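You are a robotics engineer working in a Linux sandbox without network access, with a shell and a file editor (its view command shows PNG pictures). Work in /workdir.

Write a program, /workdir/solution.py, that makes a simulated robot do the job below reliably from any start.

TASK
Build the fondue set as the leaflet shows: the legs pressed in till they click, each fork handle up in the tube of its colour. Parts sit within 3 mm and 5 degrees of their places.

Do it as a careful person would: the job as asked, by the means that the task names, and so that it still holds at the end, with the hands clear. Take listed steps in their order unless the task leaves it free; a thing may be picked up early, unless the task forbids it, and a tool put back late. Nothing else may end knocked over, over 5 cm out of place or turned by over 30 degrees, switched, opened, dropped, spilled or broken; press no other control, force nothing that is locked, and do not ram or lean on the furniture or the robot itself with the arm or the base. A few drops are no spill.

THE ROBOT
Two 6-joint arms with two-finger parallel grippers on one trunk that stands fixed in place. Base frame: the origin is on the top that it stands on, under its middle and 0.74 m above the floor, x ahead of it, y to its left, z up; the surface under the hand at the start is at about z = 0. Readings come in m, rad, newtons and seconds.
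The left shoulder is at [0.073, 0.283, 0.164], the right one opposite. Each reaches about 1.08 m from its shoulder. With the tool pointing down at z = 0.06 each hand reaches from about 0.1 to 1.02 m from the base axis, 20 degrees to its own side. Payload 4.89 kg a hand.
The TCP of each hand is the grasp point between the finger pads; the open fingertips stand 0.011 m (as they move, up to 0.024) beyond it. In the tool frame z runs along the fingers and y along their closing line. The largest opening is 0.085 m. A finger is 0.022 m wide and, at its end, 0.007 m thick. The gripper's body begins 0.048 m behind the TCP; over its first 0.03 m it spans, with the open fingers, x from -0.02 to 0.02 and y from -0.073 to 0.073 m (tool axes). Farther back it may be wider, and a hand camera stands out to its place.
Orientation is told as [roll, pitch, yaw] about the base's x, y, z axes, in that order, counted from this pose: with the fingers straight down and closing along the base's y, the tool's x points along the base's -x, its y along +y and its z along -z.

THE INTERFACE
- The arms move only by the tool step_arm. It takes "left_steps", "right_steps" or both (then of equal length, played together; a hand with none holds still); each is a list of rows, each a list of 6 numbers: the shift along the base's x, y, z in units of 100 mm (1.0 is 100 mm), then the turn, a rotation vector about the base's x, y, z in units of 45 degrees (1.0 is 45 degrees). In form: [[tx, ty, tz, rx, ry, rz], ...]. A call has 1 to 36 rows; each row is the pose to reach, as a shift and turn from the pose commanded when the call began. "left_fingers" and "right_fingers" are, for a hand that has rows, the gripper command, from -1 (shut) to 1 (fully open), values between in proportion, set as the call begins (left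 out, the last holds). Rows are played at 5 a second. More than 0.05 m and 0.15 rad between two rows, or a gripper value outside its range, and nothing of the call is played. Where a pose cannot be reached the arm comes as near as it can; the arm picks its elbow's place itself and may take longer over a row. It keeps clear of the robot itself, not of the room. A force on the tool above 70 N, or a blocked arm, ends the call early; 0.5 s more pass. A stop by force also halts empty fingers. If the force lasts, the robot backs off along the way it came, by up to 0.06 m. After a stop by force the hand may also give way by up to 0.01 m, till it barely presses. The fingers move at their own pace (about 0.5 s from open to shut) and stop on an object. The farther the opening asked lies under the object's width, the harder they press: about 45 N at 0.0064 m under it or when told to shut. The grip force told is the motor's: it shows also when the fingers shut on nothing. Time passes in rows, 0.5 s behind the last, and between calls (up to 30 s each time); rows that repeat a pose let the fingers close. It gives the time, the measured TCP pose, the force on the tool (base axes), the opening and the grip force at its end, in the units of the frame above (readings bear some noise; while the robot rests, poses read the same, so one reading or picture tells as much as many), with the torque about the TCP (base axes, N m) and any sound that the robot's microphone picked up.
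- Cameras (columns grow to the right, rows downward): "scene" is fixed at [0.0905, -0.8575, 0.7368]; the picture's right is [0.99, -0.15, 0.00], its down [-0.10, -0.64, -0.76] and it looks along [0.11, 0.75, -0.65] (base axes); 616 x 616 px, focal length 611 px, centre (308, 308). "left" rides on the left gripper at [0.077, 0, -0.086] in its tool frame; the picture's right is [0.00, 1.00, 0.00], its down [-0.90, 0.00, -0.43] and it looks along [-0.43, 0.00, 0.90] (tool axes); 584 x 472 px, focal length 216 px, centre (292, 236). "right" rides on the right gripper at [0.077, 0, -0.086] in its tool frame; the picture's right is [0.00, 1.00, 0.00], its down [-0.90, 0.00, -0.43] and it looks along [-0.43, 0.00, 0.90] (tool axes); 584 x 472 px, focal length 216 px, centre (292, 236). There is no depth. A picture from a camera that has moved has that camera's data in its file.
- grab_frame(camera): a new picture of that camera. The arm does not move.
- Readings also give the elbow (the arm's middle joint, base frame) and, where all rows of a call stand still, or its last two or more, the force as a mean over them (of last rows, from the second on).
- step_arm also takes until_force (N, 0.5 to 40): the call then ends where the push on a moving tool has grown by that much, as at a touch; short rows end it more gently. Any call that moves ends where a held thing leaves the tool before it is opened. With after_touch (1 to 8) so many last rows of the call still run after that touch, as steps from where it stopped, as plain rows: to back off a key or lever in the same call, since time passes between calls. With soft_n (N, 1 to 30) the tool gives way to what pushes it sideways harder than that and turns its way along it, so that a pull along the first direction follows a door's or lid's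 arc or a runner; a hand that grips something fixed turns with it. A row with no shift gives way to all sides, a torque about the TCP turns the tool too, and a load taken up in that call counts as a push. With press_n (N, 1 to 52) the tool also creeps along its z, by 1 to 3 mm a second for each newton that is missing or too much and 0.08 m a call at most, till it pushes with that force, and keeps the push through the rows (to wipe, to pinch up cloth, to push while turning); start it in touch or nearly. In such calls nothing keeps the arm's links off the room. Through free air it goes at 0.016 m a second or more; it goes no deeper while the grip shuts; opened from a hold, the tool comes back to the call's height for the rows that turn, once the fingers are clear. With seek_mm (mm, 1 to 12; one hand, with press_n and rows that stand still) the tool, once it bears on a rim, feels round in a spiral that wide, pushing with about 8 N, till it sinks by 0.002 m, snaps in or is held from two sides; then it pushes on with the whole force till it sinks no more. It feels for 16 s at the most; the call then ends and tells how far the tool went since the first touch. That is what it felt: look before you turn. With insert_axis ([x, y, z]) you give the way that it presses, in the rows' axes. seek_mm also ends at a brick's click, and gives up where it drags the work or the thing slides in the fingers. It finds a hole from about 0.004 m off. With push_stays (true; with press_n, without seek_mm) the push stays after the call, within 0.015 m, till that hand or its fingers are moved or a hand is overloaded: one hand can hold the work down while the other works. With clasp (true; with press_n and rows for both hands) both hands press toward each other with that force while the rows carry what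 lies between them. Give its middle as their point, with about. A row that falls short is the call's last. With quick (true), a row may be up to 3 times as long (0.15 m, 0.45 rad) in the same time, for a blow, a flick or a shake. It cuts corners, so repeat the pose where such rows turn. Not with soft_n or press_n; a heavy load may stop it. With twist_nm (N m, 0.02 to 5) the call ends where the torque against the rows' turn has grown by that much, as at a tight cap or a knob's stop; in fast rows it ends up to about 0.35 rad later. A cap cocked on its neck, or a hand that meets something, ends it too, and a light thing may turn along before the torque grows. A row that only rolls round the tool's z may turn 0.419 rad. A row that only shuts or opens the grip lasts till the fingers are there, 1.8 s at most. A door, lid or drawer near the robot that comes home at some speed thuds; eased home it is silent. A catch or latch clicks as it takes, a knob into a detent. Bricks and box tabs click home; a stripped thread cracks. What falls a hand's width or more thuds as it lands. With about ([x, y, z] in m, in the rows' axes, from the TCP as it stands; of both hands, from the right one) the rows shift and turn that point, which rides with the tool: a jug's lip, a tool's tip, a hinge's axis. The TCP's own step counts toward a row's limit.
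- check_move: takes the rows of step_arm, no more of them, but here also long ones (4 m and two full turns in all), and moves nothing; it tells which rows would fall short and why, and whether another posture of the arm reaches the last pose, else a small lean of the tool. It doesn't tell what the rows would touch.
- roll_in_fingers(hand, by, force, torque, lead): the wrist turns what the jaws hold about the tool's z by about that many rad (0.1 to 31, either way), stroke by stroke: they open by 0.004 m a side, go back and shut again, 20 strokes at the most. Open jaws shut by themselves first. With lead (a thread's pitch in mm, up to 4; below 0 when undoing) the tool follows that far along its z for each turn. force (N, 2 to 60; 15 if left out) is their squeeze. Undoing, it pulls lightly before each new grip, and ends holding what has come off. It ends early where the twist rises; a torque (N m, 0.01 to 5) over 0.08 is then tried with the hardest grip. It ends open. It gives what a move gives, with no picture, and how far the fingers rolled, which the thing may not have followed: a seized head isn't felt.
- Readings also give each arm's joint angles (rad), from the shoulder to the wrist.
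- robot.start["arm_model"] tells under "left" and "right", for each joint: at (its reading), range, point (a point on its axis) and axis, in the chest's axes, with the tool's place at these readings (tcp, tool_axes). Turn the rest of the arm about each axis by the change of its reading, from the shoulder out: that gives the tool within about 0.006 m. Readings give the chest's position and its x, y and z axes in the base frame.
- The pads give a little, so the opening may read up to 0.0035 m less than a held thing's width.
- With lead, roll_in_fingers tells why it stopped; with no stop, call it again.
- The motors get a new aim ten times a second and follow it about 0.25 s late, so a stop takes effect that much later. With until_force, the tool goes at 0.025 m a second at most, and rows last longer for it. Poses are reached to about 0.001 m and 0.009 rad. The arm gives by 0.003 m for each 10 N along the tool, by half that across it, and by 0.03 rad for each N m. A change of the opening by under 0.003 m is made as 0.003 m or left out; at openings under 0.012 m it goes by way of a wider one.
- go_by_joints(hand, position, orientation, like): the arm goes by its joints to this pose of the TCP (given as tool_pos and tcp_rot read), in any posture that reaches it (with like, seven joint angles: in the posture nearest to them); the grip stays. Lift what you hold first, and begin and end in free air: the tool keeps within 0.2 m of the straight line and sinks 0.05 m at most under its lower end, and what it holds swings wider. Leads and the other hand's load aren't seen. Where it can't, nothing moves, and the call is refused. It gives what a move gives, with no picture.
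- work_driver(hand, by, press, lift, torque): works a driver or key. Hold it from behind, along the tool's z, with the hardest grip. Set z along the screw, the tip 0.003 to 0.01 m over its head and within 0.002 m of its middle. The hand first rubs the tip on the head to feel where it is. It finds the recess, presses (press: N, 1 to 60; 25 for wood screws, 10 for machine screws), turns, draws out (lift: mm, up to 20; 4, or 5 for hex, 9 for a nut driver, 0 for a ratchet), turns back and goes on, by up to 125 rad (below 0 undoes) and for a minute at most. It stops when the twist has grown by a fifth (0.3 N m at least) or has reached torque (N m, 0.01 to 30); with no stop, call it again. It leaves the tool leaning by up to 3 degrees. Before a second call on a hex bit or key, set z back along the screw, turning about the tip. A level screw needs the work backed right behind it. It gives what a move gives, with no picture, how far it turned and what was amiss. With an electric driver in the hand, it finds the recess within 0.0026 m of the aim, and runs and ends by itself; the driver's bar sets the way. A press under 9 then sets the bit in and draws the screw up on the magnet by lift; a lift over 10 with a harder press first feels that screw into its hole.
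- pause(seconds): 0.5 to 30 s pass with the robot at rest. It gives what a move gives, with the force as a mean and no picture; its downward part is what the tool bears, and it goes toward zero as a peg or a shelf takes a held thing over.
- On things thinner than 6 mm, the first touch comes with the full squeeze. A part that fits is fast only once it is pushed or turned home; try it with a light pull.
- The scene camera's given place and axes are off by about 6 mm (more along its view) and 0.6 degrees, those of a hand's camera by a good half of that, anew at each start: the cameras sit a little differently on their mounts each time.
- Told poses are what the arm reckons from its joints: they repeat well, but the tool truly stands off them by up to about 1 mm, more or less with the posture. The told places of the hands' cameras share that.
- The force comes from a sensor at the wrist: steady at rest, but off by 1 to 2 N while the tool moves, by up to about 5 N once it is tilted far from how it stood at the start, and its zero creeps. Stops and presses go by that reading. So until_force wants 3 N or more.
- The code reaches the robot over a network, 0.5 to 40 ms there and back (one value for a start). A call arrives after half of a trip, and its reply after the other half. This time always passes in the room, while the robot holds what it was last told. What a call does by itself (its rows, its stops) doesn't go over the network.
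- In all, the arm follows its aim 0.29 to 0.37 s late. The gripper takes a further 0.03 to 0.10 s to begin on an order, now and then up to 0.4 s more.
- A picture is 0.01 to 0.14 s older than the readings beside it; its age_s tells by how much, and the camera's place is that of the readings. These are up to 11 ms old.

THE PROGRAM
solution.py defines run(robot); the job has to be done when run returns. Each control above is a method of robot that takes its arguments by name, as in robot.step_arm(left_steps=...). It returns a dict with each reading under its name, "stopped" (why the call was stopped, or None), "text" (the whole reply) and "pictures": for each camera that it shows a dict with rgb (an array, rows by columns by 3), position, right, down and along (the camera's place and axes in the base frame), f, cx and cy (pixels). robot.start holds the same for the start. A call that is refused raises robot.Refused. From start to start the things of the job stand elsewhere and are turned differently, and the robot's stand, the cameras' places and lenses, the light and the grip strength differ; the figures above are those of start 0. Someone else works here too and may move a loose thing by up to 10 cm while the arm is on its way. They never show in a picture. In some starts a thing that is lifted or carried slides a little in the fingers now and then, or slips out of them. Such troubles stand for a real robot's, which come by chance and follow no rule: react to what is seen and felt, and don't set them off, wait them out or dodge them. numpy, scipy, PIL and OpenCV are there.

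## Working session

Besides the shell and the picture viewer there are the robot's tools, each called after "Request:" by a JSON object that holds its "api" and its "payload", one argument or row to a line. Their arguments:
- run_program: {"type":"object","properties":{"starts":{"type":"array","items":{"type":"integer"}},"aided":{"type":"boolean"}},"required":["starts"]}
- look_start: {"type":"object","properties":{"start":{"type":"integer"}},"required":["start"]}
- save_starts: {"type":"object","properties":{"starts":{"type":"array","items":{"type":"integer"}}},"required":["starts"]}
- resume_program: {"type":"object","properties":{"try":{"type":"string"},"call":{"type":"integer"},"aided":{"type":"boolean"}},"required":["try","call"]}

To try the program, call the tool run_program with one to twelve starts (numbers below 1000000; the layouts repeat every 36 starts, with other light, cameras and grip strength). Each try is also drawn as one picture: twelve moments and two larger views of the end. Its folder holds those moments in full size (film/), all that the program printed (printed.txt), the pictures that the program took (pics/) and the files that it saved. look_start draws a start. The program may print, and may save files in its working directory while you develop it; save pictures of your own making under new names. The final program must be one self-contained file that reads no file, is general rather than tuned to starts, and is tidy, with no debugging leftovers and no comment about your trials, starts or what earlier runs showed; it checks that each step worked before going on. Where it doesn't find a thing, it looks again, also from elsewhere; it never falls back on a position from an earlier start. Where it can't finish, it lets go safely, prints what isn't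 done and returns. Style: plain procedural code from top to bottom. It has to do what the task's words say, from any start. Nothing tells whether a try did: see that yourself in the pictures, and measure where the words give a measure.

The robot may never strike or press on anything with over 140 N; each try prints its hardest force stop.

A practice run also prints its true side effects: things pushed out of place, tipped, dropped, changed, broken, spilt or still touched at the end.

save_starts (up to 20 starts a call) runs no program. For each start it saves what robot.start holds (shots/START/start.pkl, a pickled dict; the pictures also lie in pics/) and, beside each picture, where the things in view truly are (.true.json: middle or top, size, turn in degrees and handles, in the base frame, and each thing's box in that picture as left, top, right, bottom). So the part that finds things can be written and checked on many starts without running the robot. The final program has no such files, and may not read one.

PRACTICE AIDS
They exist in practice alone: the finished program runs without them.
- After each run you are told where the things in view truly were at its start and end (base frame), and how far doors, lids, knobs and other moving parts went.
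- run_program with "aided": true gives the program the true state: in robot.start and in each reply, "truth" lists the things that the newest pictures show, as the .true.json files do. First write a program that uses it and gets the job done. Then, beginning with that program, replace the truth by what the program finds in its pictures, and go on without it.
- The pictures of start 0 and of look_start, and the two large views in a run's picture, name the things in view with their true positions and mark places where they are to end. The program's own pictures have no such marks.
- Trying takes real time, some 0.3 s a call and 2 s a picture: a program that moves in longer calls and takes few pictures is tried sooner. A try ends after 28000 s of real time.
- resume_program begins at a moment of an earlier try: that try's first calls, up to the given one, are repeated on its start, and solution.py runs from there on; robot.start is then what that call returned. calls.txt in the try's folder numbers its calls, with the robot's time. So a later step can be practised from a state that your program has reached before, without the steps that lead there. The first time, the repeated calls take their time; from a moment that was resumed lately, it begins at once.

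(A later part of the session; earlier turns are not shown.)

```bash
cd /workdir; ls; wc -l dev/src/*.py; ls runs
```

```text
__pycache__
dev
pics
runs
shots
solution.py
start0
   94 dev/src/10_geometry.py
   65 dev/src/15_parts.py
  131 dev/src/20_arm.py
  124 dev/src/30_plan.py
   78 dev/src/40_move.py
   92 dev/src/50_outlines.py
  179 dev/src/52_vision.py
  297 dev/src/54_find.py
  147 dev/src/60_grasp.py
   79 dev/src/70_survey.py
  232 dev/src/80_work.py
   76 dev/src/90_run.py
 1594 total
002_start0
003_start18
004_start16
005_start16
006_start0
006_start1
006_start13
006_start2
006_start4
006_start9
007_start1
008_start36
008_start37
008_start38
008_start39
008_start40
008_start41
008_start42
008_start43
008_start44
008_start45
008_start46
008_start47
009_start36
009_start40
010_start36
010_start37
010_start38
010_start39
011_start36
012_start36
013_start36
014_start36
015_start36
016_start36
017_start37
017_start38
017_start40
017_start41
018_start42
019_start42
020_start42
020_start43
021_start44
021_start45
021_start46
021_start47
```

```bash
cd /workdir; cat dev/src/10_geometry.py dev/src/15_parts.py dev/src/20_arm.py
```

```text
"""Builds the fondue set: burner, legs, ring, pot and forks go onto the board in the leaflet's order.

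Lengths are in metres, poses are 4 x 4 matrices in the base frame, and a part's own frame has its
origin in the middle of its underside.
"""
import cv2
import numpy as np
from scipy.ndimage import gaussian_filter1d, map_coordinates
from scipy.optimize import least_squares
from scipy.spatial.transform import Rotation

HANDS = ("left", "right")
OTHER = {"left": "right", "right": "left"}
DOWNWARD = np.diag([-1.0, 1.0, -1.0, 1.0])
FULL_GAP = 0.085

# What the program knows while it runs; start_up() fills it.
state = {}


# ---------------------------------------------------------------- poses

def shift(x=0.0, y=0.0, z=0.0):
    pose = np.eye(4)
    pose[:3, 3] = x, y, z
    return pose


def turn(axis, angle):
    i, j = {"x": (1, 2), "y": (2, 0), "z": (0, 1)}[axis]
    pose = np.eye(4)
    pose[i, i] = pose[j, j] = np.cos(angle)
    pose[j, i], pose[i, j] = np.sin(angle), -np.sin(angle)
    return pose


def flat_pose(x, y, yaw=0.0, z=0.0):
    return shift(x, y, z) @ turn("z", yaw)


def small_pose(values):
    """The pose for a shift and a rotation vector, given as six numbers."""
    pose = shift(*values[:3])
    pose[:3, :3] = Rotation.from_rotvec(values[3:6]).as_matrix()
    return pose


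def raised(pose, height):
    return shift(z=height) @ pose


def inverse(pose):
    return np.linalg.inv(pose)


def apply(pose, points):
    return np.asarray(points) @ pose[:3, :3].T + pose[:3, 3]


def yaw_of(pose):
    return np.arctan2(pose[1, 0], pose[0, 0])


def lean_of(pose):
    return np.arccos(np.clip(pose[2, 2], -1, 1))


def lying(pose):
    return lean_of(pose) > 0.7


def apart(a, b):
    """The level distance between two poses."""
    return np.linalg.norm(a[:2, 3] - b[:2, 3])


def turn_between(a, b):
    return Rotation.from_matrix(b[:3, :3] @ a[:3, :3].T).as_rotvec()


def grid(low, high, step):
    """Level shifts that fill the rectangle between two corners."""
    xs, ys = (np.arange(low[k], high[k] + step / 2, step) for k in (0, 1))
    return np.stack(np.meshgrid(xs, ys, [0.0]), -1).reshape(-1, 3)


def unit(vectors):
    return vectors / (np.linalg.norm(vectors, axis=-1, keepdims=True) + 1e-12)


def wrapped(angle, period=2 * np.pi):
    return (angle + period / 2) % period - period / 2


# ---------------------------------------------------------------- the parts

# Outer radius and height of each kind of part.
SIZE = {"cup": (0.028, 0.024), "tin": (0.0235, 0.032), "crown": (0.028, 0.017), "leg": (0.007, 0.098),
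        "ring": (0.076, 0.010), "pot": (0.067, 0.070), "fork": (0.0065, 0.185)}
# Height of the middle of each kind's thickest part.
BULK = {"cup": 0.012, "tin": 0.016, "crown": 0.008, "leg": 0.044, "ring": 0.005, "pot": 0.035, "fork": 0.148}
BOARD_HALF, BOARD_TOP = (0.1248, 0.0923), 0.0163
THIRDS = np.radians([90, 210, 330])
SOCKETS = 0.066 * np.stack([np.cos(THIRDS), np.sin(THIRDS)], -1)
SOCKET_RADIUS, SOCKET_TOP = 0.0114, 0.0355
COLLAR_RADIUS, COLLAR_TOP = 0.033, 0.0234
TUBES = {"red": (-0.105, -0.072), "green": (-0.105, 0.072), "blue": (0.105, -0.072), "yellow": (0.105, 0.072)}
TUBE_RADIUS, TUBE_TOP = 0.0082, 0.0713
RING_INNER = 0.056
RACK_RADIUS, RACK_TOP, RACK_FLOOR = 0.037, 0.032, 0.008
LEAFLET_TOP, LEAFLET_SLOPE = 0.28, 0.3
LEGS = ("first leg", "second leg", "third leg")
FORKS = tuple(colour + " fork" for colour in TUBES)
RODS = LEGS + FORKS
PARTS = ("pot", "ring", "tin", "crown", "cup", *FORKS, *LEGS)

# Height of each part's underside when it is in its place.
SEAT = {"cup": 0.016, "tin": 0.020, "crown": 0.040, "leg": 0.016, "ring": 0.104, "pot": 0.102, "fork": 0.016}


def kind_of(name):
    return name.split()[-1]


def blocks_of(name, pose):
    """Upright blocks (x, y, yaw, half length, half width, rounding, top) that enclose a thing."""
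    kind, yaw = kind_of(name), yaw_of(pose)

    def block(spot, length, width, rounding, top):
        return [*apply(pose, [*spot, 0.0])[:2], yaw, length, width, rounding, pose[2, 3] + top]

    if kind == "board":
        return ([block((0, 0), *BOARD_HALF, 0, BOARD_TOP), block((0, 0), 0, 0, COLLAR_RADIUS, COLLAR_TOP)]
                + [block(spot, 0, 0, SOCKET_RADIUS, SOCKET_TOP) for spot in SOCKETS]
                + [block(spot, 0, 0, TUBE_RADIUS, TUBE_TOP) for spot in TUBES.values()])
    if kind == "rack":
        return [block((0, 0), 0, 0, RACK_RADIUS, RACK_TOP - RACK_FLOOR)]
    if kind == "leaflet":
        return [block((0.15 + LEAFLET_SLOPE * top, 0), 0.15, 1.0, 0, top) for top in np.linspace(0.04, LEAFLET_TOP, 5)]
    radius, height = SIZE[kind]
    if lying(pose):
        middle = apply(pose, [0, 0, height / 2])
        length, rise = height / 2 * np.sin(lean_of(pose)), height / 2 * abs(pose[2, 2])
        return [[*middle[:2], np.arctan2(pose[1, 2], pose[0, 2]), length, 0, radius, middle[2] + rise + radius]]
    handles = [block((0, 0), 0.088, 0.018, 0, 0.062)] if kind == "pot" else []
    return [block((0, 0), 0, 0, radius, height)] + handles


def balls_of(kind):
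    """Balls (x, y, z, radius) that fill a part, in its own frame."""
    radius, height = SIZE[kind]
    if kind in ("leg", "fork"):
        return np.array([[0, 0, z, radius] for z in np.arange(radius, height, 0.015)])
    size = min(height / 2, radius) + 0.004
    balls = [[(radius - size + 0.004) * np.cos(a), (radius - size + 0.004) * np.sin(a), height / 2, size]
             for a in np.linspace(0, 2 * np.pi, 24 if kind == "ring" else 8, endpoint=False)]
    return np.array(balls + ([[x, 0, 0.055, 0.02] for x in (-0.075, 0.075)] if kind == "pot" else []))


# ---------------------------------------------------------------- the arms' shape

# A posture is (swing of the first joint, forward reach of the wrist, height of the TCP, pitch of
# the wrist, fifth joint, sixth joint). The left arm is the mirror image of the right one.
SHOULDER_HEIGHT, UPPER_ARM, FOREARM = 0.164, 0.425, 0.392
SIDE_OFFSET, WRIST_LINK, WRIST_TO_TCP = 0.134, 0.100, 0.242
UP = np.array([0.0, 0.0, 1.0])
TRUNK = np.array([[0.0, 0.0, 0.025, 0.052], [0.0, 0.0, 0.07, 0.045], [0.04, 0.0, 0.09, 0.035], [-0.12, 0.0, 0.97, 0.17]]
                 + [[-0.01 - 0.012 * k, 0.0, 0.11 + 0.05 * k, max(0.033, 0.004 * k)] for k in range(19)])


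def mirror_of(hand):
    return np.array([1.0, -1.0 if hand == "left" else 1.0, 1.0])


def dot(a, b):
    return (a * b).sum(-1)


def swing_axes(swing):
    zero = np.zeros_like(swing)
    return np.stack([np.cos(swing), np.sin(swing), zero], -1), np.stack([-np.sin(swing), np.cos(swing), zero], -1)


def postures_of(hand, poses):
    """The postures that give these tool poses; NaN where the wrist would be too near the base."""
    poses, mirror = np.reshape(poses, (-1, 4, 4)), mirror_of(hand)
    tool_x, tool_z = poses[:, :3, 0] * mirror, poses[:, :3, 2] * mirror
    wrist = (poses[:, :3, 3] - state["base"][hand]) * mirror - WRIST_TO_TCP * tool_z
    radius = np.hypot(wrist[:, 0], wrist[:, 1])
    radius = np.where(radius > SIDE_OFFSET + 0.015, radius, np.nan)
    swing = np.arctan2(wrist[:, 1], wrist[:, 0]) - np.arcsin(SIDE_OFFSET / radius)
    ahead, side = swing_axes(swing)
    pitch = np.arctan2(-dot(tool_z, ahead), -tool_z[:, 2])
    link = np.cos(pitch)[:, None] * ahead - np.sin(pitch)[:, None] * UP
    sixth = np.arctan2(-dot(tool_x, np.cross(tool_z, link)), -dot(tool_x, link))
    fifth = np.arccos(np.clip(dot(tool_z, side), -1, 1))
    return np.stack([swing, np.sqrt(radius ** 2 - SIDE_OFFSET ** 2), poses[:, 2, 3], pitch, fifth, sixth], -1)


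def skeleton(hand, postures):
    """Tool poses, points and axes along the arm, and whether the joints allow each posture."""
    swing, reach, height, pitch, fifth, sixth = np.reshape(postures, (-1, 6)).T[:, :, None]
    ahead, side = swing_axes(swing[:, 0])
    link = np.cos(pitch) * ahead - np.sin(pitch) * UP
    tool_z = -np.sin(fifth) * (np.sin(pitch) * ahead + np.cos(pitch) * UP) + np.cos(fifth) * side
    tool_x = -np.cos(sixth) * link - np.sin(sixth) * np.cross(tool_z, link)
    wrist = reach * ahead + (height - WRIST_TO_TCP * tool_z[:, 2:]) * UP
    forearm_end = wrist - WRIST_LINK * link
    forward, rise = dot(forearm_end, ahead), forearm_end[:, 2] - SHOULDER_HEIGHT
    bend = np.arccos(np.clip((forward ** 2 + rise ** 2 - UPPER_ARM ** 2 - FOREARM ** 2) / (2 * UPPER_ARM * FOREARM), -1, 1))
    lift = np.arctan2(forward, rise) - np.arctan2(FOREARM * np.sin(bend), UPPER_ARM + FOREARM * np.cos(bend))
    elbow = UPPER_ARM * (np.sin(lift)[:, None] * ahead + np.cos(lift)[:, None] * UP) + SHOULDER_HEIGHT * UP
    allowed = ((abs(swing[:, 0]) < 2.85) & (lift > -1.5) & (bend > 0.3) & (bend < 2.78)
               & (lift + bend - pitch[:, 0] > -1.0) & (abs(fifth[:, 0] - np.pi / 2) < 1.1) & (abs(sixth[:, 0]) < 2.9))
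    mirror, base = mirror_of(hand), state["base"][hand]
    tool_x, tool_z, side = tool_x * mirror, tool_z * mirror, side * mirror
    wrist = wrist * mirror + base + SIDE_OFFSET * side
    poses = np.tile(np.eye(4), (len(wrist), 1, 1))
    poses[:, :3] = np.stack([tool_x, np.cross(tool_z, tool_x), tool_z, wrist + WRIST_TO_TCP * tool_z], -1)
    return {"poses": poses, "allowed": allowed, "side": side, "link": link * mirror, "wrist": wrist,
            "shoulder": np.tile(base + SHOULDER_HEIGHT * UP, (len(wrist), 1)), "elbow": elbow * mirror + base,
            "forearm_end": forearm_end * mirror + base}


def fingertip_reach(gap):
    """How far the fingertips stand beyond the TCP at this opening."""
    return 0.011 + 0.05715 * (np.cos(np.arcsin(gap / 0.1143 - 0.1045)) - 0.769)


def hand_balls(gap):
    """The gripper and its camera as balls (x, y, z, radius) in the tool frame."""
    tip, half = fingertip_reach(gap), gap / 2
    balls = [[0.0, 0.0, -0.078, 0.03], [0.0, 0.0, -0.11, 0.042], [0.045, 0.0, -0.115, 0.025],
             [0.081, -0.009, -0.097, 0.026], [0.081, 0.009, -0.097, 0.026]]
    for sign in (-1, 1):
        balls += [[x, sign * (half + 0.0035), tip - back, 0.005] for x in (-0.007, 0.007) for back in (0.005, 0.018)]
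        balls += [[0.0, sign * (half + 0.008), tip - 0.037, 0.013], [0.0, sign * (half + 0.014), tip - 0.054, 0.017],
                  [0.0, sign * (0.04 + 0.3 * half), -0.066, 0.021]]
    return np.array(balls)


def ball_row(start, end, count, radius):
    centres = start[:, None] + (end - start)[:, None] * np.linspace(0, 1, count)[None, :, None]
    return np.concatenate([centres, np.full(centres.shape[:2] + (1,), radius)], -1)


def balls_at(poses, balls):
    centres = np.einsum("nij,bj->nbi", poses[:, :3, :3], balls[:, :3]) + poses[:, None, :3, 3]
    return np.concatenate([centres, np.tile(balls[None, :, 3:], (len(poses), 1, 1))], -1)


def arm_balls(arm, gap):
    """Balls round the arm's near part, its forearm, and its wrist and hand, for each posture."""
    shoulder, elbow, side, end, wrist = arm["shoulder"], arm["elbow"], arm["side"], arm["forearm_end"], arm["wrist"]
    tool_z = arm["poses"][:, :3, 2]
    near = [ball_row(shoulder - 0.15 * UP, shoulder - 0.15 * UP, 1, 0.078),
            ball_row(shoulder - 0.1 * UP, shoulder + 0.015 * UP, 4, 0.063),
            ball_row(shoulder + 0.05 * side, shoulder + 0.162 * side, 5, 0.064),
            ball_row(shoulder + 0.138 * side, elbow + 0.138 * side, 11, 0.052)]
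    middle = [ball_row(elbow + 0.16 * side, elbow, 4, 0.064), ball_row(elbow, end, 9, 0.046)]
    far = [ball_row(end - 0.015 * side, end + 0.13 * side, 5, 0.044),
           ball_row(wrist - 0.125 * arm["link"], wrist, 4, 0.044),
           ball_row(wrist - 0.025 * tool_z, wrist + 0.09 * tool_z, 4, 0.044), balls_at(arm["poses"], hand_balls(gap))]
    return [np.concatenate(rows, 1) for rows in (near, middle, far)]


def shoulder_balls(arm):
    """The shoulder's housing sweeps low over the table, so it is given a wide berth there."""
    return ball_row(arm["shoulder"] + 0.05 * arm["side"], arm["shoulder"] + 0.15 * arm["side"], 5, 0.085)


def ball_gaps(balls, others):
    """For each posture, the least distance between two sets of balls."""
    balls, others = balls.astype(np.float32), others.astype(np.float32)
    cross = balls[..., :3] @ np.swapaxes(others[..., :3], -1, -2)
    squares = dot(balls[..., :3], balls[..., :3])[..., :, None] + dot(others[..., :3], others[..., :3])[..., None, :]
    return (np.sqrt(np.maximum(squares - 2 * cross, 0)) - balls[..., :, None, 3] - others[..., None, :, 3]).min((-1, -2))


def block_gaps(balls, blocks):
    """The least distance to upright blocks (x, y, yaw, half length, half width, rounding, top)."""
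    balls = balls.astype(np.float32)
    x, y, yaw, length, width, rounding, top = np.transpose(blocks).astype(np.float32)
    dx, dy = balls[..., 0, None] - x, balls[..., 1, None] - y
    along = np.maximum(abs(dx * np.cos(yaw) + dy * np.sin(yaw)) - length, 0)
    across = np.maximum(abs(dy * np.cos(yaw) - dx * np.sin(yaw)) - width, 0)
    level = np.maximum(np.sqrt(along ** 2 + across ** 2) - rounding, 0)
    return (np.sqrt((level ** 2 + np.maximum(balls[..., 2, None] - top, 0) ** 2).min(-1)) - balls[..., 3]).min(-1)
```

```bash
cd /workdir; cat dev/src/30_plan.py dev/src/40_move.py dev/src/50_outlines.py
```

```text
# ---------------------------------------------------------------- clearance and routes

CRUISING_HEIGHT = 0.24


def table_blocks(without=()):
    blocks = [block for name, pose in state["where"].items() if name not in without for block in blocks_of(name, pose)]
    return np.array(blocks + [[0, 0, 0, 2, 2, 0, 0]])


def posture_now(hand):
    return postures_of(hand, state["aim"][hand])[0]


def body_of(hand, posture):
    return np.concatenate(arm_balls(skeleton(hand, posture), FULL_GAP), 1)[0]


def clearance(hand, postures, gap, load=None, touching=(), other=None):
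    """The room left round the arm in each posture: for the arm as a whole, and for the hand among the things.

    load is (name, its pose in the tool frame). touching names the things that hand and load may touch.
    other is the other arm's posture; without it only that arm's base counts.
    """
    arm = skeleton(hand, np.nan_to_num(postures))
    near, middle, far = arm_balls(arm, gap)
    carried = (load[0],) if load else ()
    among_things = block_gaps(far, table_blocks(carried + tuple(touching)))
    if load:
        load_balls = balls_at(arm["poses"] @ load[1], balls_of(kind_of(load[0])))
        far = np.concatenate([far, load_balls], 1)
        if not touching:
            among_things = np.minimum(among_things, block_gaps(load_balls, table_blocks(carried)))
    others = body_of(OTHER[hand], posture_now(OTHER[hand]) if other is None else other)
    whole = np.concatenate([near, middle, far], 1)
    room = np.min([block_gaps(np.concatenate([shoulder_balls(arm), near[:, 10:], middle], 1), table_blocks(carried)) - 0.002,
                   ball_gaps(far, near) - 0.008, ball_gaps(far[:, 13:], middle) - 0.008,
                   ball_gaps(whole, TRUNK) - 0.008, ball_gaps(whole, others[:5] if other is None else others) - 0.02], 0)
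    return np.where(arm["allowed"] & np.isfinite(postures).all(-1).reshape(-1), room, -1.0), among_things


def between(corners):
    """Postures along straight pieces through these postures, finely spaced."""
    pieces = []
    for a, b in zip(corners, corners[1:]):
        change = abs(b - a)
        way = np.linalg.norm([change[0] * (max(a[1], b[1]) + 0.15), change[1], change[2]]) + 0.25 * change[3:5].sum()
        pieces.append(np.linspace(a, b, int(max(way / 0.021, change[[0, 3, 4, 5]].sum() / 0.13)) + 2)[1:])
    return np.concatenate([[corners[0]]] + pieces)


def find_route(hand, start, goal, gap, load=None, other=None):
    """Postures from start to goal, as low as the things on the table allow; None if there is no way."""
    (low, high), top = free_swing(hand), max(start[2], goal[2])
    if load is None and abs(goal - start)[:2].max() > 0.06:
        top = max(top, CRUISING_HEIGHT)
    if not low <= goal[0] <= high:
        return None
    for height in top + np.array([0.0, 0.04, 0.09, 0.15, 0.22, 0.3]):
        for limits in ((0.0, 1.0), (0.3, 0.72), (0.3, 0.4)):
            aloft = np.array([start, goal])
            aloft[:, 1], aloft[:, 2] = np.clip(aloft[:, 1], *limits), height
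            route = between([start, *aloft, goal])
            room, among_things = clearance(hand, route, gap, load, other=other)
            if room[1:].min() >= min(0, max(room[0], -0.03)) - 1e-4 and among_things.min() >= min(0.02, *among_things[[0, -1]]) - 0.001:
                return route
    return None


def free_swing(hand):
    """The range that the first joint can turn through before the shoulder meets something."""
    now = posture_now(hand)[0]
    if not state["where"]:
        return now - 0.02, now + 0.02
    swings = np.arange(-2.84, 2.85, 0.02)
    postures = np.array([[swing, 0.4, 0.4, 0, np.pi / 2, 0] for swing in swings])
    shoulder = shoulder_balls(skeleton(hand, postures))
    blocked = swings[(block_gaps(shoulder, table_blocks(state["held"])) < 0.002) & (abs(swings - now) > 0.02)]
    return max([-2.85, *blocked[blocked < now]]), min([2.85, *blocked[blocked > now]])


def waiting_postures(hand):
    """Raised postures in which an arm can wait, the handiest first."""
    now, (low, high) = posture_now(hand), free_swing(hand)
    swings = np.unique(np.clip(np.radians(np.arange(-150, 151, 15)), low + 0.06, high - 0.06))
    postures = np.array([[swing, reach, height, 0, np.pi / 2, np.clip(now[5], -1.5, 1.5)]
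                         for swing in swings for reach, height in ((0.36, 0.36), (0.22, 0.5), (0.2, 0.64))])
    return postures[np.argsort(abs(postures[:, 0] + 0.5) + 0.3 * abs(postures[:, 0] - now[0]) + 3 * postures[:, 2])]


def plan_trip(hand, stops):
    """Plans a visit to each stop in turn; a stop is (poses, finger gap, load), reached at its first pose.

    Gives the route on which the other arm makes room (None if it needn't) and the route to the first stop.
    """
    other, start = OTHER[hand], posture_now(hand)
    routes, swept = [], []
    for poses, gap, load in stops:
        work = postures_of(hand, poses)
        route = find_route(hand, routes[-1][-1] if routes else start, work[0], gap, load) if np.isfinite(work).all() else None
        if route is None:
            return None
        routes.append(route)
        arm = skeleton(hand, np.concatenate([route[2::2], work]))
        balls = arm_balls(arm, gap) + ([balls_at(arm["poses"] @ load[1], balls_of(kind_of(load[0])))] if load else [])
        swept.append(np.concatenate(balls, 1).reshape(-1, 4))
    swept, route = np.concatenate(swept), routes[0]

    def room_beside(posture):
        return ball_gaps(body_of(other, posture)[5:], swept)

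    if room_beside(posture_now(other)) > 0.06:
        return None, route
    waiting = waiting_postures(other)
    waiting = waiting[clearance(other, waiting, FULL_GAP)[0] > 0]
    rooms = np.minimum([room_beside(posture) for posture in waiting], 0.08)
    for k in np.argsort(-rooms, kind="stable")[:6]:
        if rooms[k] > max(0.02, room_beside(posture_now(other)) + 0.005):
            aside = find_route(other, posture_now(other), waiting[k], FULL_GAP, other=start)
            if aside is not None:
                return aside, route
    return (None, route) if room_beside(posture_now(other)) > 0.02 else None


# ---------------------------------------------------------------- moving

def tool_pose(hand):
    reading = state["reading"]
    pose = shift(*reading[hand + "_tool_pos"])
    pose[:3, :3] = Rotation.from_euler("xyz", reading[hand + "_tcp_rot"]).as_matrix()
    return pose @ DOWNWARD


def gap_of(hand):
    return state["reading"][hand + "_finger_gap"]


def rows_for(hand, poses):
    start = state["aim"][hand]
    return [[float(v) for v in (*(pose[:3, 3] - start[:3, 3]) * 10, *turn_between(start, pose) / (np.pi / 4))]
            for pose in poses]


def blend(a, b, share):
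    pose = shift(*(a[:3, 3] + share * (b[:3, 3] - a[:3, 3])))
    pose[:3, :3] = Rotation.from_rotvec(share * turn_between(a, b)).as_matrix() @ a[:3, :3]
    return pose


def play(hand, poses, gap=None, **options):
    """One step_arm call through these poses; tells whether the hand got to the last one."""
    options[hand + "_steps"] = rows_for(hand, poses)
    if gap is not None:
        options[hand + "_fingers"] = float(np.clip(2 * gap / FULL_GAP - 1, -1, 1))
    try:
        reply = state["reading"] = state["robot"].step_arm(**options)
    except state["robot"].Refused:
        return False
    state["clicks"] += sum("snap" in line or "click" in line for line in reply["text"].splitlines() if line.startswith("heard"))
    measured = tool_pose(hand)
    arrived = (not reply["stopped"] and np.linalg.norm(measured[:3, 3] - poses[-1][:3, 3]) < 0.004
               and np.linalg.norm(turn_between(measured, poses[-1])) < 0.05)
    state["aim"][hand] = blend(poses[-1], measured, 0.4) if arrived and "press_n" not in options else measured
    return arrived


def straight(hand, goal, step=0.03, rest=0, **options):
    """Moves the tool along a straight line, by at most step in each row."""
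    start = state["aim"][hand]
    count = max(np.linalg.norm(goal[:3, 3] - start[:3, 3]) / step, np.linalg.norm(turn_between(start, goal)) / 0.1, 1)
    count = min(int(np.ceil(count)), 36 - rest)
    return play(hand, [blend(start, goal, k / count) for k in range(1, count + 1)] + [goal] * rest, **options)


def follow(hand, route, gap=None):
    """Moves the arm along a route of postures and lets it come to rest."""
    poses = list(skeleton(hand, route)["poses"])
    rows, last = [], state["aim"][hand]
    for pose, following in zip(poses, poses[1:]):
        if np.linalg.norm(following[:3, 3] - last[:3, 3]) > 0.044 or np.linalg.norm(turn_between(last, following)) > 0.135:
            rows.append(pose)
            last = pose
    rows += [poses[-1]] * 2
    calls = -(-len(rows) // 21)
    return all(play(hand, [rows[k] for k in chunk], gap) for chunk in np.array_split(np.arange(len(rows)), calls))


def take_trip(hand, trip, gap=None):
    if trip is None or (trip[0] is not None and not follow(OTHER[hand], trip[0])):
        return False
    return follow(hand, trip[1], gap)


def travel(hand, poses, gap=None, load=None):
    """Takes the hand to the first of these poses, after the other arm has made room for all of them."""
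    return take_trip(hand, plan_trip(hand, [(poses, gap_of(hand) if load else FULL_GAP, load)]), gap)


def set_fingers(hand, gap):
    play(hand, [state["aim"][hand]] * 4, gap)


# ---------------------------------------------------------------- what the parts look like

# An outline is an array with a row for each piece of edge: its point, its direction, two normals that must
# face the camera for it to show, the radius of the rod whose side it is, and the paint on its left.
HUES = {"red": (0, 35), "orange": (14, 40), "yellow": (46, 40), "green": (125, 65), "teal": (188, 40), "blue": (226, 42)}
PAINTS = ("any", "dark", *HUES)
NOWHERE = np.zeros(3)


def edge_rows(points, directions, paint, first=NOWHERE, second=NOWHERE, radius=0.0):
    columns = np.broadcast_arrays(points, directions, first, second)
    return np.concatenate([*columns, np.tile([radius, PAINTS.index(paint)], (len(points), 1))], 1)


def circle(radius, height, paint, count, spot=(0, 0), hole=False, facing=0, seen_from=1):
    """A level circle. With facing, only the part whose wall faces the camera (1) or away from it (-1)."""
    angles = np.arange(count) * 2 * np.pi / count
    outward = np.stack([np.cos(angles), np.sin(angles), 0 * angles], -1)
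    wall = -outward if hole else outward
    return edge_rows([*spot, height] + radius * outward, seen_from * np.cross(UP, wall), paint, seen_from * UP, facing * wall)


def sides(radius, bottom, top, paint, count, spot=(0, 0)):
    points = np.linspace([*spot, bottom], [*spot, top], count + 2)[1:-1]
    return np.concatenate([edge_rows(points, sign * UP, paint, radius=radius) for sign in (1, -1)])


def ends(radius, bottom, top, paint, count, spot=(0, 0), hole=False):
    """The two ends of a drum, as far as they stand against the background."""
    return np.concatenate([circle(radius, top, paint, count, spot, hole, -1), circle(radius, bottom, paint, count, spot, hole, 1),
                           circle(radius, top, paint, count, spot, hole, 1, -1), circle(radius, bottom, paint, count, spot, hole, -1, -1)])


def line(start, end, paint, count, facing=0):
    direction = unit(np.subtract(end, start))
    return edge_rows(np.linspace(start, end, count + 2)[1:-1], direction, paint, UP, facing * np.cross(direction, UP))


def half_turned(rows):
    return np.concatenate([rows, rows * ([-1, -1, 1] * 4 + [1, 1])])


def tube(colour, spot):
    return [ends(TUBE_RADIUS, BOARD_TOP, TUBE_TOP, colour, 16, spot), sides(TUBE_RADIUS, BOARD_TOP, TUBE_TOP, colour, 8, spot)]


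def make_outlines():
    length, width = BOARD_HALF
    collar = [circle(COLLAR_RADIUS, COLLAR_TOP, "yellow", 36), circle(0.0298, COLLAR_TOP, "yellow", 36, hole=True, facing=-1),
              circle(0.0293, BOARD_TOP, "yellow", 36, hole=True, facing=1)]
    board = collar + [half_turned(np.concatenate([
        line((length, 0.01 - width, BOARD_TOP), (length, width - 0.01, BOARD_TOP), "any", 14, -1),
        line((length - 0.01, width, BOARD_TOP), (0.01 - length, width, BOARD_TOP), "any", 18, -1)]))]
    for spot in SOCKETS:
        board += [circle(SOCKET_RADIUS, SOCKET_TOP, "yellow", 20, spot, facing=-1), circle(0.0086, SOCKET_TOP, "dark", 14, spot),
                  circle(0.0109, BOARD_TOP, "yellow", 14, spot, facing=1)]
    for colour, spot in TUBES.items():
        board += tube(colour, spot)
    ring = [ends(0.076, 0.0006, 0.010, "dark", 60), ends(RING_INNER, 0.0006, 0.010, "dark", 48, hole=True)]
    rim = [circle(0.0669, 0.070, "orange", 60, facing=-1), circle(0.0631, 0.070, "orange", 72, hole=True)]
    handle = [(0.068, -0.0174, 0.0605), (0.0875, -0.0174, 0.0605), (0.0875, 0.0174, 0.0605), (0.068, 0.0174, 0.0605)]
    leg = [sides(0.0069, 0.026, 0.088, "dark", 10), circle(0.0069, 0.088, "dark", 24, facing=-1)]
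    outlines = {
        "collar": collar, "board": board, "round ring": ring, "round pot": rim,
        "cup": [circle(0.0282, 0.0237, "any", 48), circle(0.0253, 0.0237, "any", 48), circle(0.025, 0.0036, "any", 36, hole=True, facing=1)],
        "tin": [ends(0.0231, 0.0004, 0.0313, "teal", 36), circle(0.019, 0.0322, "teal", 48, hole=True)],
        "crown": [ends(0.0275, 0.0, 0.017, "yellow", 48), ends(0.0078, 0.0143, 0.017, "yellow", 16, hole=True)],
        "ring": ring + [circle(0.004, 0.010, "dark", 12, spot) for spot in SOCKETS],
        "pot": rim + [half_turned(np.concatenate([line(a, b, "orange", 6) for a, b in zip(handle, handle[1:])]))],
        "leg": leg + [sides(0.0069, 0.0, 0.026, "dark", 5), circle(0.0066, 0.0, "dark", 16, facing=1)],
        "racked leg": leg + [circle(0.0075, RACK_TOP - RACK_FLOOR, "dark", 16, facing=1)],
        "held leg": [sides(0.0069, 0.03, 0.07, "dark", 6), circle(0.0069, 0.088, "dark", 48, facing=-1)],
        "leg bar": [sides(0.0069, 0.0, 0.088, "dark", 10)],
        "lying leg": [sides(0.0069, 0.0, 0.088, "dark", 10), ends(0.0068, 0.0, 0.088, "dark", 20), sides(0.003, 0.089, 0.098, "any", 4)],
        "leg hole": [circle(0.0075, RACK_TOP - RACK_FLOOR, "dark", 16)], "fork hole": [circle(0.0034, RACK_TOP - RACK_FLOOR, "dark", 16)]}
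    for colour in TUBES:
        outlines[colour + " tube"] = tube(colour, (0, 0))
        outlines[colour + " handle"] = [sides(0.0056, 0.125, 0.185, colour, 9), circle(0.006, 0.1838, colour, 20, facing=-1)]
        handle_ends = [circle(0.006, 0.1838, "any", 40, facing=-1), circle(0.0055, 0.115, "any", 20, facing=1)]
        fork = outlines[colour + " handle"] + handle_ends + [sides(0.0061, 0.115, 0.185, "any", 5), sides(0.0017, 0.056, 0.112, "any", 4)]
        outlines[colour + " fork"] = fork
        outlines["held " + colour + " fork"] = handle_ends + [sides(0.0059, 0.118, 0.15, colour, 6), sides(0.0017, 0.03, 0.112, "any", 5)]
        outlines[colour + " fork bar"] = [sides(0.0056, 0.115, 0.185, colour, 10)]
        outlines["lying " + colour + " fork"] = [sides(0.0059, 0.117, 0.185, colour, 10), ends(0.005, 0.112, 0.1845, colour, 16),
                                                 sides(0.0017, 0.015, 0.11, "any", 8)]
        outlines["racked " + colour + " fork"] = fork + [circle(0.0034, RACK_TOP - RACK_FLOOR, "dark", 24, facing=1)]
    return {name: np.concatenate(pieces).astype(np.float32) for name, pieces in outlines.items()}


OUTLINES = make_outlines()
```

```bash
cd /workdir; cat dev/src/52_vision.py
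```

```text
# ---------------------------------------------------------------- pictures

def balanced(rgb):
    """The picture's colours, with the grey table as the white point."""
    rgb = rgb.astype(np.float32)
    pixels = rgb[:260:4, ::4].reshape(-1, 3)
    grey = pixels[(np.ptp(pixels, axis=1) < 0.3 * pixels.max(1)) & (pixels.max(1) > 60)]
    grey = grey if len(grey) > 50 else np.full((1, 3), 170.0)
    return rgb / np.median(grey[grey.sum(1) >= np.median(grey.sum(1))], 0).astype(np.float32)


def paint_maps(rgb):
    """How much of each paint every pixel shows."""
    tone = rgb.mean(2) / (rgb.mean(2) + 0.6)
    red, green, blue = np.moveaxis(rgb / (rgb.max(2, keepdims=True) + 0.35), 2, 0)
    a, b = red - (green + blue) / 2, (green - blue) * 0.866
    maps = [1.5 * tone, -1.5 * tone]
    for hue, spread in np.radians(list(HUES.values())):
        along, across = a * np.cos(hue) + b * np.sin(hue), b * np.cos(hue) - a * np.sin(hue)
        maps.append(np.maximum(along - abs(across) / np.tan(spread) - 0.04, 0))
    return np.array(maps, np.float32)


def masked(view, shapes):
    """The view without what lies behind these convex shapes, each given by its corners."""
    limits = np.full_like(view["sight"], np.inf)
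    for points in sorted((apply(inverse(camera_of(view)), corners) for corners in shapes), key=lambda points: -points[:, 2].mean()):
        if points[:, 2].min() > 0.005:
            pixels = points[:, :2] / points[:, 2:] * view["focal"] + view["centre"]
            cv2.fillConvexPoly(limits, cv2.convexHull(np.round(pixels).astype(np.int32)), points[:, 2].mean())
    return dict(view, sight=np.minimum(view["sight"], limits))


def robot_shapes(hand, tool, gap, postures):
    """The fingers, arms and trunk, as far as they may stand in this hand's picture."""
    tip, half = fingertip_reach(gap), gap / 2
    pad = [(0.012, half - 0.0003, tip + 0.001), (0.012, half + 0.008, tip + 0.001),
           (0.012, half - 0.0003, tip - 0.04), (0.012, half + 0.016, tip - 0.04)]
    links = [(0.015, half + 0.004, tip - 0.032), (0.015, half + 0.02, tip - 0.032), (0.02, 0.01, -0.06), (0.018, 0.05 + 0.3 * half, -0.06)]
    fingers = [apply(tool, [(k * x, sign * y, z) for x, y, z in corners for k in (-1, 1)]) for sign in (-1, 1) for corners in (pad, links)]
    own = np.concatenate(arm_balls(skeleton(hand, postures[hand]), gap)[:2], 1)[0]
    around = unit(np.random.default_rng(0).normal(size=(60, 3)))
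    feet = [base + around * [0.078, 0.078, 0.02] for base in state["base"].values()]
    balls = np.concatenate([own[1:], body_of(OTHER[hand], postures[OTHER[hand]])[1:], TRUNK])
    return fingers + feet + [ball[:3] + ball[3] * around for ball in balls]


def part_shape(name, pose):
    radius, height = SIZE[kind_of(name)]
    levels = [(0.003, 0.0), (radius, 0.115)] if name in FORKS else [(radius, 0.0)]
    return apply(pose, np.concatenate([circle(r + 0.0008, z, "any", 24)[:, :3] for r, z in levels + [(radius, height)]]))


def make_view(hand, picture, tool, gap, postures):
    pose, rgb = shift(*picture["position"]), balanced(picture["rgb"])
    pose[:3, :3] = Rotation.from_matrix(np.transpose([picture["right"], picture["down"], picture["along"]])).as_matrix()
    view = {"hand": hand, "told": pose, "focal": float(picture["f"]), "centre": np.float32([picture["cx"], picture["cy"]]) - 0.5,
            "maps": paint_maps(rgb), "colours": np.moveaxis(rgb, 2, 0).copy(), "sight": np.zeros(rgb.shape[:2], np.float32), "spots": {}}
    smooth = [cv2.GaussianBlur(layer, (0, 0), 0.8) for layer in view["maps"]]
    slopes = np.array([[cv2.Sobel(layer, -1, k, 1 - k) / 8 for layer in smooth] for k in (1, 0)]).reshape(2, -1)
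    view["slopes"] = slopes / np.sqrt((slopes ** 2).sum(0) + 0.025 ** 2)
    view["sight"][3:385, 3:-3] = np.inf
    return masked(view, robot_shapes(hand, tool, gap, postures))


def look(hand):
    reply = state["robot"].grab_frame(camera=hand)
    return make_view(hand, reply["pictures"][hand], tool_pose(hand), gap_of(hand), {side: posture_now(side) for side in HANDS})


def camera_of(view):
    return view["told"] @ state["mount"][view["hand"]]


def project(view, outline, pose, offsets=np.zeros((1, 3)), shear=1.0):
    """Where the outline lies in the picture when the part is at the pose, shifted by each offset (each piece by its shear).

    Gives the pieces' points and outward normals in the camera's frame and their pixels, each as an array of
    coordinates by offsets by pieces, then the pixels' numbers, and which pieces show.
    """
    to_camera = inverse(camera_of(view))
    placed = (to_camera @ pose).astype(np.float32)
    points, directions, first, second = ((placed[:3, :3] @ outline[:, k:k + 3].T)[:, None] for k in (0, 3, 6, 9))
    points = points + placed[:3, 3, None, None] + (to_camera[:3, :3] @ offsets.T).astype(np.float32)[:, :, None] * shear
    normals = np.array([points[k - 2] * directions[k - 1] - points[k - 1] * directions[k - 2] for k in range(3)])
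    normals /= np.sqrt((normals ** 2).sum(0) + 1e-12)
    points += outline[:, 12] * normals
    pixels = points[:2] * (view["focal"] / np.maximum(points[2], 0.001)) + view["centre"][:, None, None]
    height, width = view["sight"].shape
    numbers = np.clip(pixels[1] + 0.5, 0, height - 1).astype(np.int32) * width + np.clip(pixels[0] + 0.5, 0, width - 1).astype(np.int32)
    shown = (abs(points[2]) < view["sight"].take(numbers)) & ((first * points).sum(0) <= 0) & ((second * points).sum(0) <= 0)
    return points, normals, pixels, numbers, shown


def agreement(view, outline, pose, offsets=np.zeros((1, 3)), shear=1.0):
    """For each offset, how well the picture's edges run along the outline (1 at best), and how much of it shows."""
    paints = outline[:, 13].astype(np.int32)
    _, normals, _, numbers, shown = project(view, outline, pose, offsets, shear)
    slopes = view["slopes"].take(numbers + paints * view["sight"].size, axis=1)
    along = -(slopes * normals[:2]).sum(0) / np.sqrt((normals[:2] ** 2).sum(0) + 1e-12)
    values = np.where(paints == 0, 2 * along ** 2 - (slopes ** 2).sum(0), along * abs(along))
    full = np.where(outline[:, 8] < 0, 0, np.where(outline[:, 9:12].any(1), 0.5, 1)).sum()
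    return (values * shown).sum(1) / np.maximum(shown.sum(1), 0.5 * full), np.minimum(shown.sum(1) / full, 1)


def edge_errors(view, outline, pose, reach):
    """Finds the edge near each piece of the outline: its point, normal (per pixel), distance in pixels, strength and row."""
    points, normals, pixels, _, shown = project(view, outline, pose)
    points, normals, pixels, paints = points[:, shown].T, normals[:, shown].T, pixels[:, shown].T, outline[shown[0], 13]
    outward, steps = unit(normals[:, :2]), np.arange(-reach - 1.5, reach + 1.6, 0.25)
    colours = painted = 0.0
    for aside in (-0.7, 0.0, 0.7):
        x, y = np.moveaxis((pixels + aside * outward[:, ::-1] * [-1, 1])[:, None] + outward[:, None] * steps[:, None], -1, 0)
        painted = painted + map_coordinates(view["maps"], [paints[:, None] + 0 * steps, y, x], order=1, mode="nearest") / 3
        colours = colours + np.array([map_coordinates(layer, [y, x], order=1, mode="nearest") for layer in view["colours"]]) / 3
    steep = 4 * np.sqrt((gaussian_filter1d(colours, 2.0, axis=2, order=1) ** 2).mean(0))
    drops = np.where(paints[:, None] == 0, steep, -4 * gaussian_filter1d(painted, 3.0, axis=1, order=1))
    peaks = (steep[:, 1:-1] >= steep[:, :-2]) & (steep[:, 1:-1] > steep[:, 2:]) & (abs(steps[1:-1]) <= reach)
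    merit = peaks * (drops * steep * np.exp(-2 * (steps / reach) ** 2))[:, 1:-1]
    k, index = merit.argmax(1) + 1, np.arange(len(points))
    before, best, after = steep[index, k - 1], steep[index, k], steep[index, k + 1]
    errors = steps[k] + 0.125 * (before - after) / np.minimum(before - 2 * best + after, -1e-9)
    strengths = np.minimum(best / 0.12, 1) * np.minimum(drops[index, k] / 0.05, 1)
    good = (merit.max(1) > 0) & (strengths > 0.08)
    per_pixel = view["focal"] / points[:, 2] / np.linalg.norm(normals[:, :2], axis=1)
    return points[good], (normals * per_pixel[:, None])[good], errors[good], strengths[good], np.flatnonzero(shown[0])[good]


def as_seen(view, outline, pose):
    """The pieces of the outline that show clearly in the picture, moved onto the edges found there."""
    _, normals, errors, strengths, rows = edge_errors(view, outline, pose, 2)
    seen = outline[rows]
    seen[:, :3] += (normals * (errors / dot(normals, normals))[:, None]) @ (inverse(camera_of(view)) @ pose)[:3, :3]
    return seen[strengths > 0.3]


def fit(views, outline, pose, slack, pivot=None, reaches=(4, 3, 2, 1.5, 1.5), mount_slack=0.0):
    """Moves the pose till the outline lies on the pictures' edges.

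    slack is the likely size of the shifts and turns along the pivot's axes. With mount_slack the camera's
    seat on the hand is corrected too.
    """
    pivot, hand = pose if pivot is None else pivot, views[0]["hand"]
    slack, change = np.concatenate([slack, mount_slack * np.array([1, 1, 1, 3, 3, 3])]), np.zeros(12)
    start, mount = inverse(pivot) @ pose, state["mount"][hand]
    for reach in reaches:
        rows, errors, strengths = [], [], []
        for view in views:
            points, normals, error, strength, _ = edge_errors(view, outline, pose, reach)
            frame = inverse(pivot) @ camera_of(view)
            local = normals @ frame[:3, :3].T
            rows.append(np.hstack([local, np.cross(apply(frame, points) - change[:3], local), -normals, -np.cross(points, normals)]))
            errors.append(error)
            strengths.append(strength)
        rows, strengths = np.concatenate(rows), np.concatenate(strengths)
        rows, wanted, step = rows * slack, np.concatenate(errors) + rows @ change, change / np.maximum(slack, 1e-12)
        for width in (reach / 2, reach / 3, reach / 4):
            weights = strengths / (1 + ((wanted - rows @ step) / width) ** 2) / 0.6 ** 2
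            step = np.linalg.solve(rows.T * weights @ rows + np.eye(12), rows.T * weights @ wanted)
        change = step * slack
        pose, state["mount"][hand] = pivot @ small_pose(change[:6]) @ start, mount @ small_pose(change[6:])
    return pose


def search(view, outline, pose, low, high, step):
    """The level shifts of the pose, between two corners, that suit the picture best, as poses."""
    offsets = grid(low, high, step)
    outline = outline if lying(pose) else outline[outline[:, 8] >= 0]
    mixed = outline[np.random.default_rng(0).permutation(len(outline))]
    for count, keep in ((12, len(offsets) // 6 + 1000), (36, 1000), (len(mixed), 300)):
        scores = [agreement(view, mixed[:count], pose, chunk)[0] for chunk in np.array_split(offsets, len(offsets) // 2000 + 1)]
        offsets = offsets[np.argsort(-np.concatenate(scores))[:keep]]
    found = []
    while len(offsets) and len(found) < 5:
        found.append(shift(*offsets[0]) @ pose)
        offsets = offsets[np.linalg.norm(offsets - offsets[0], axis=1) > 0.02]
    return found
```

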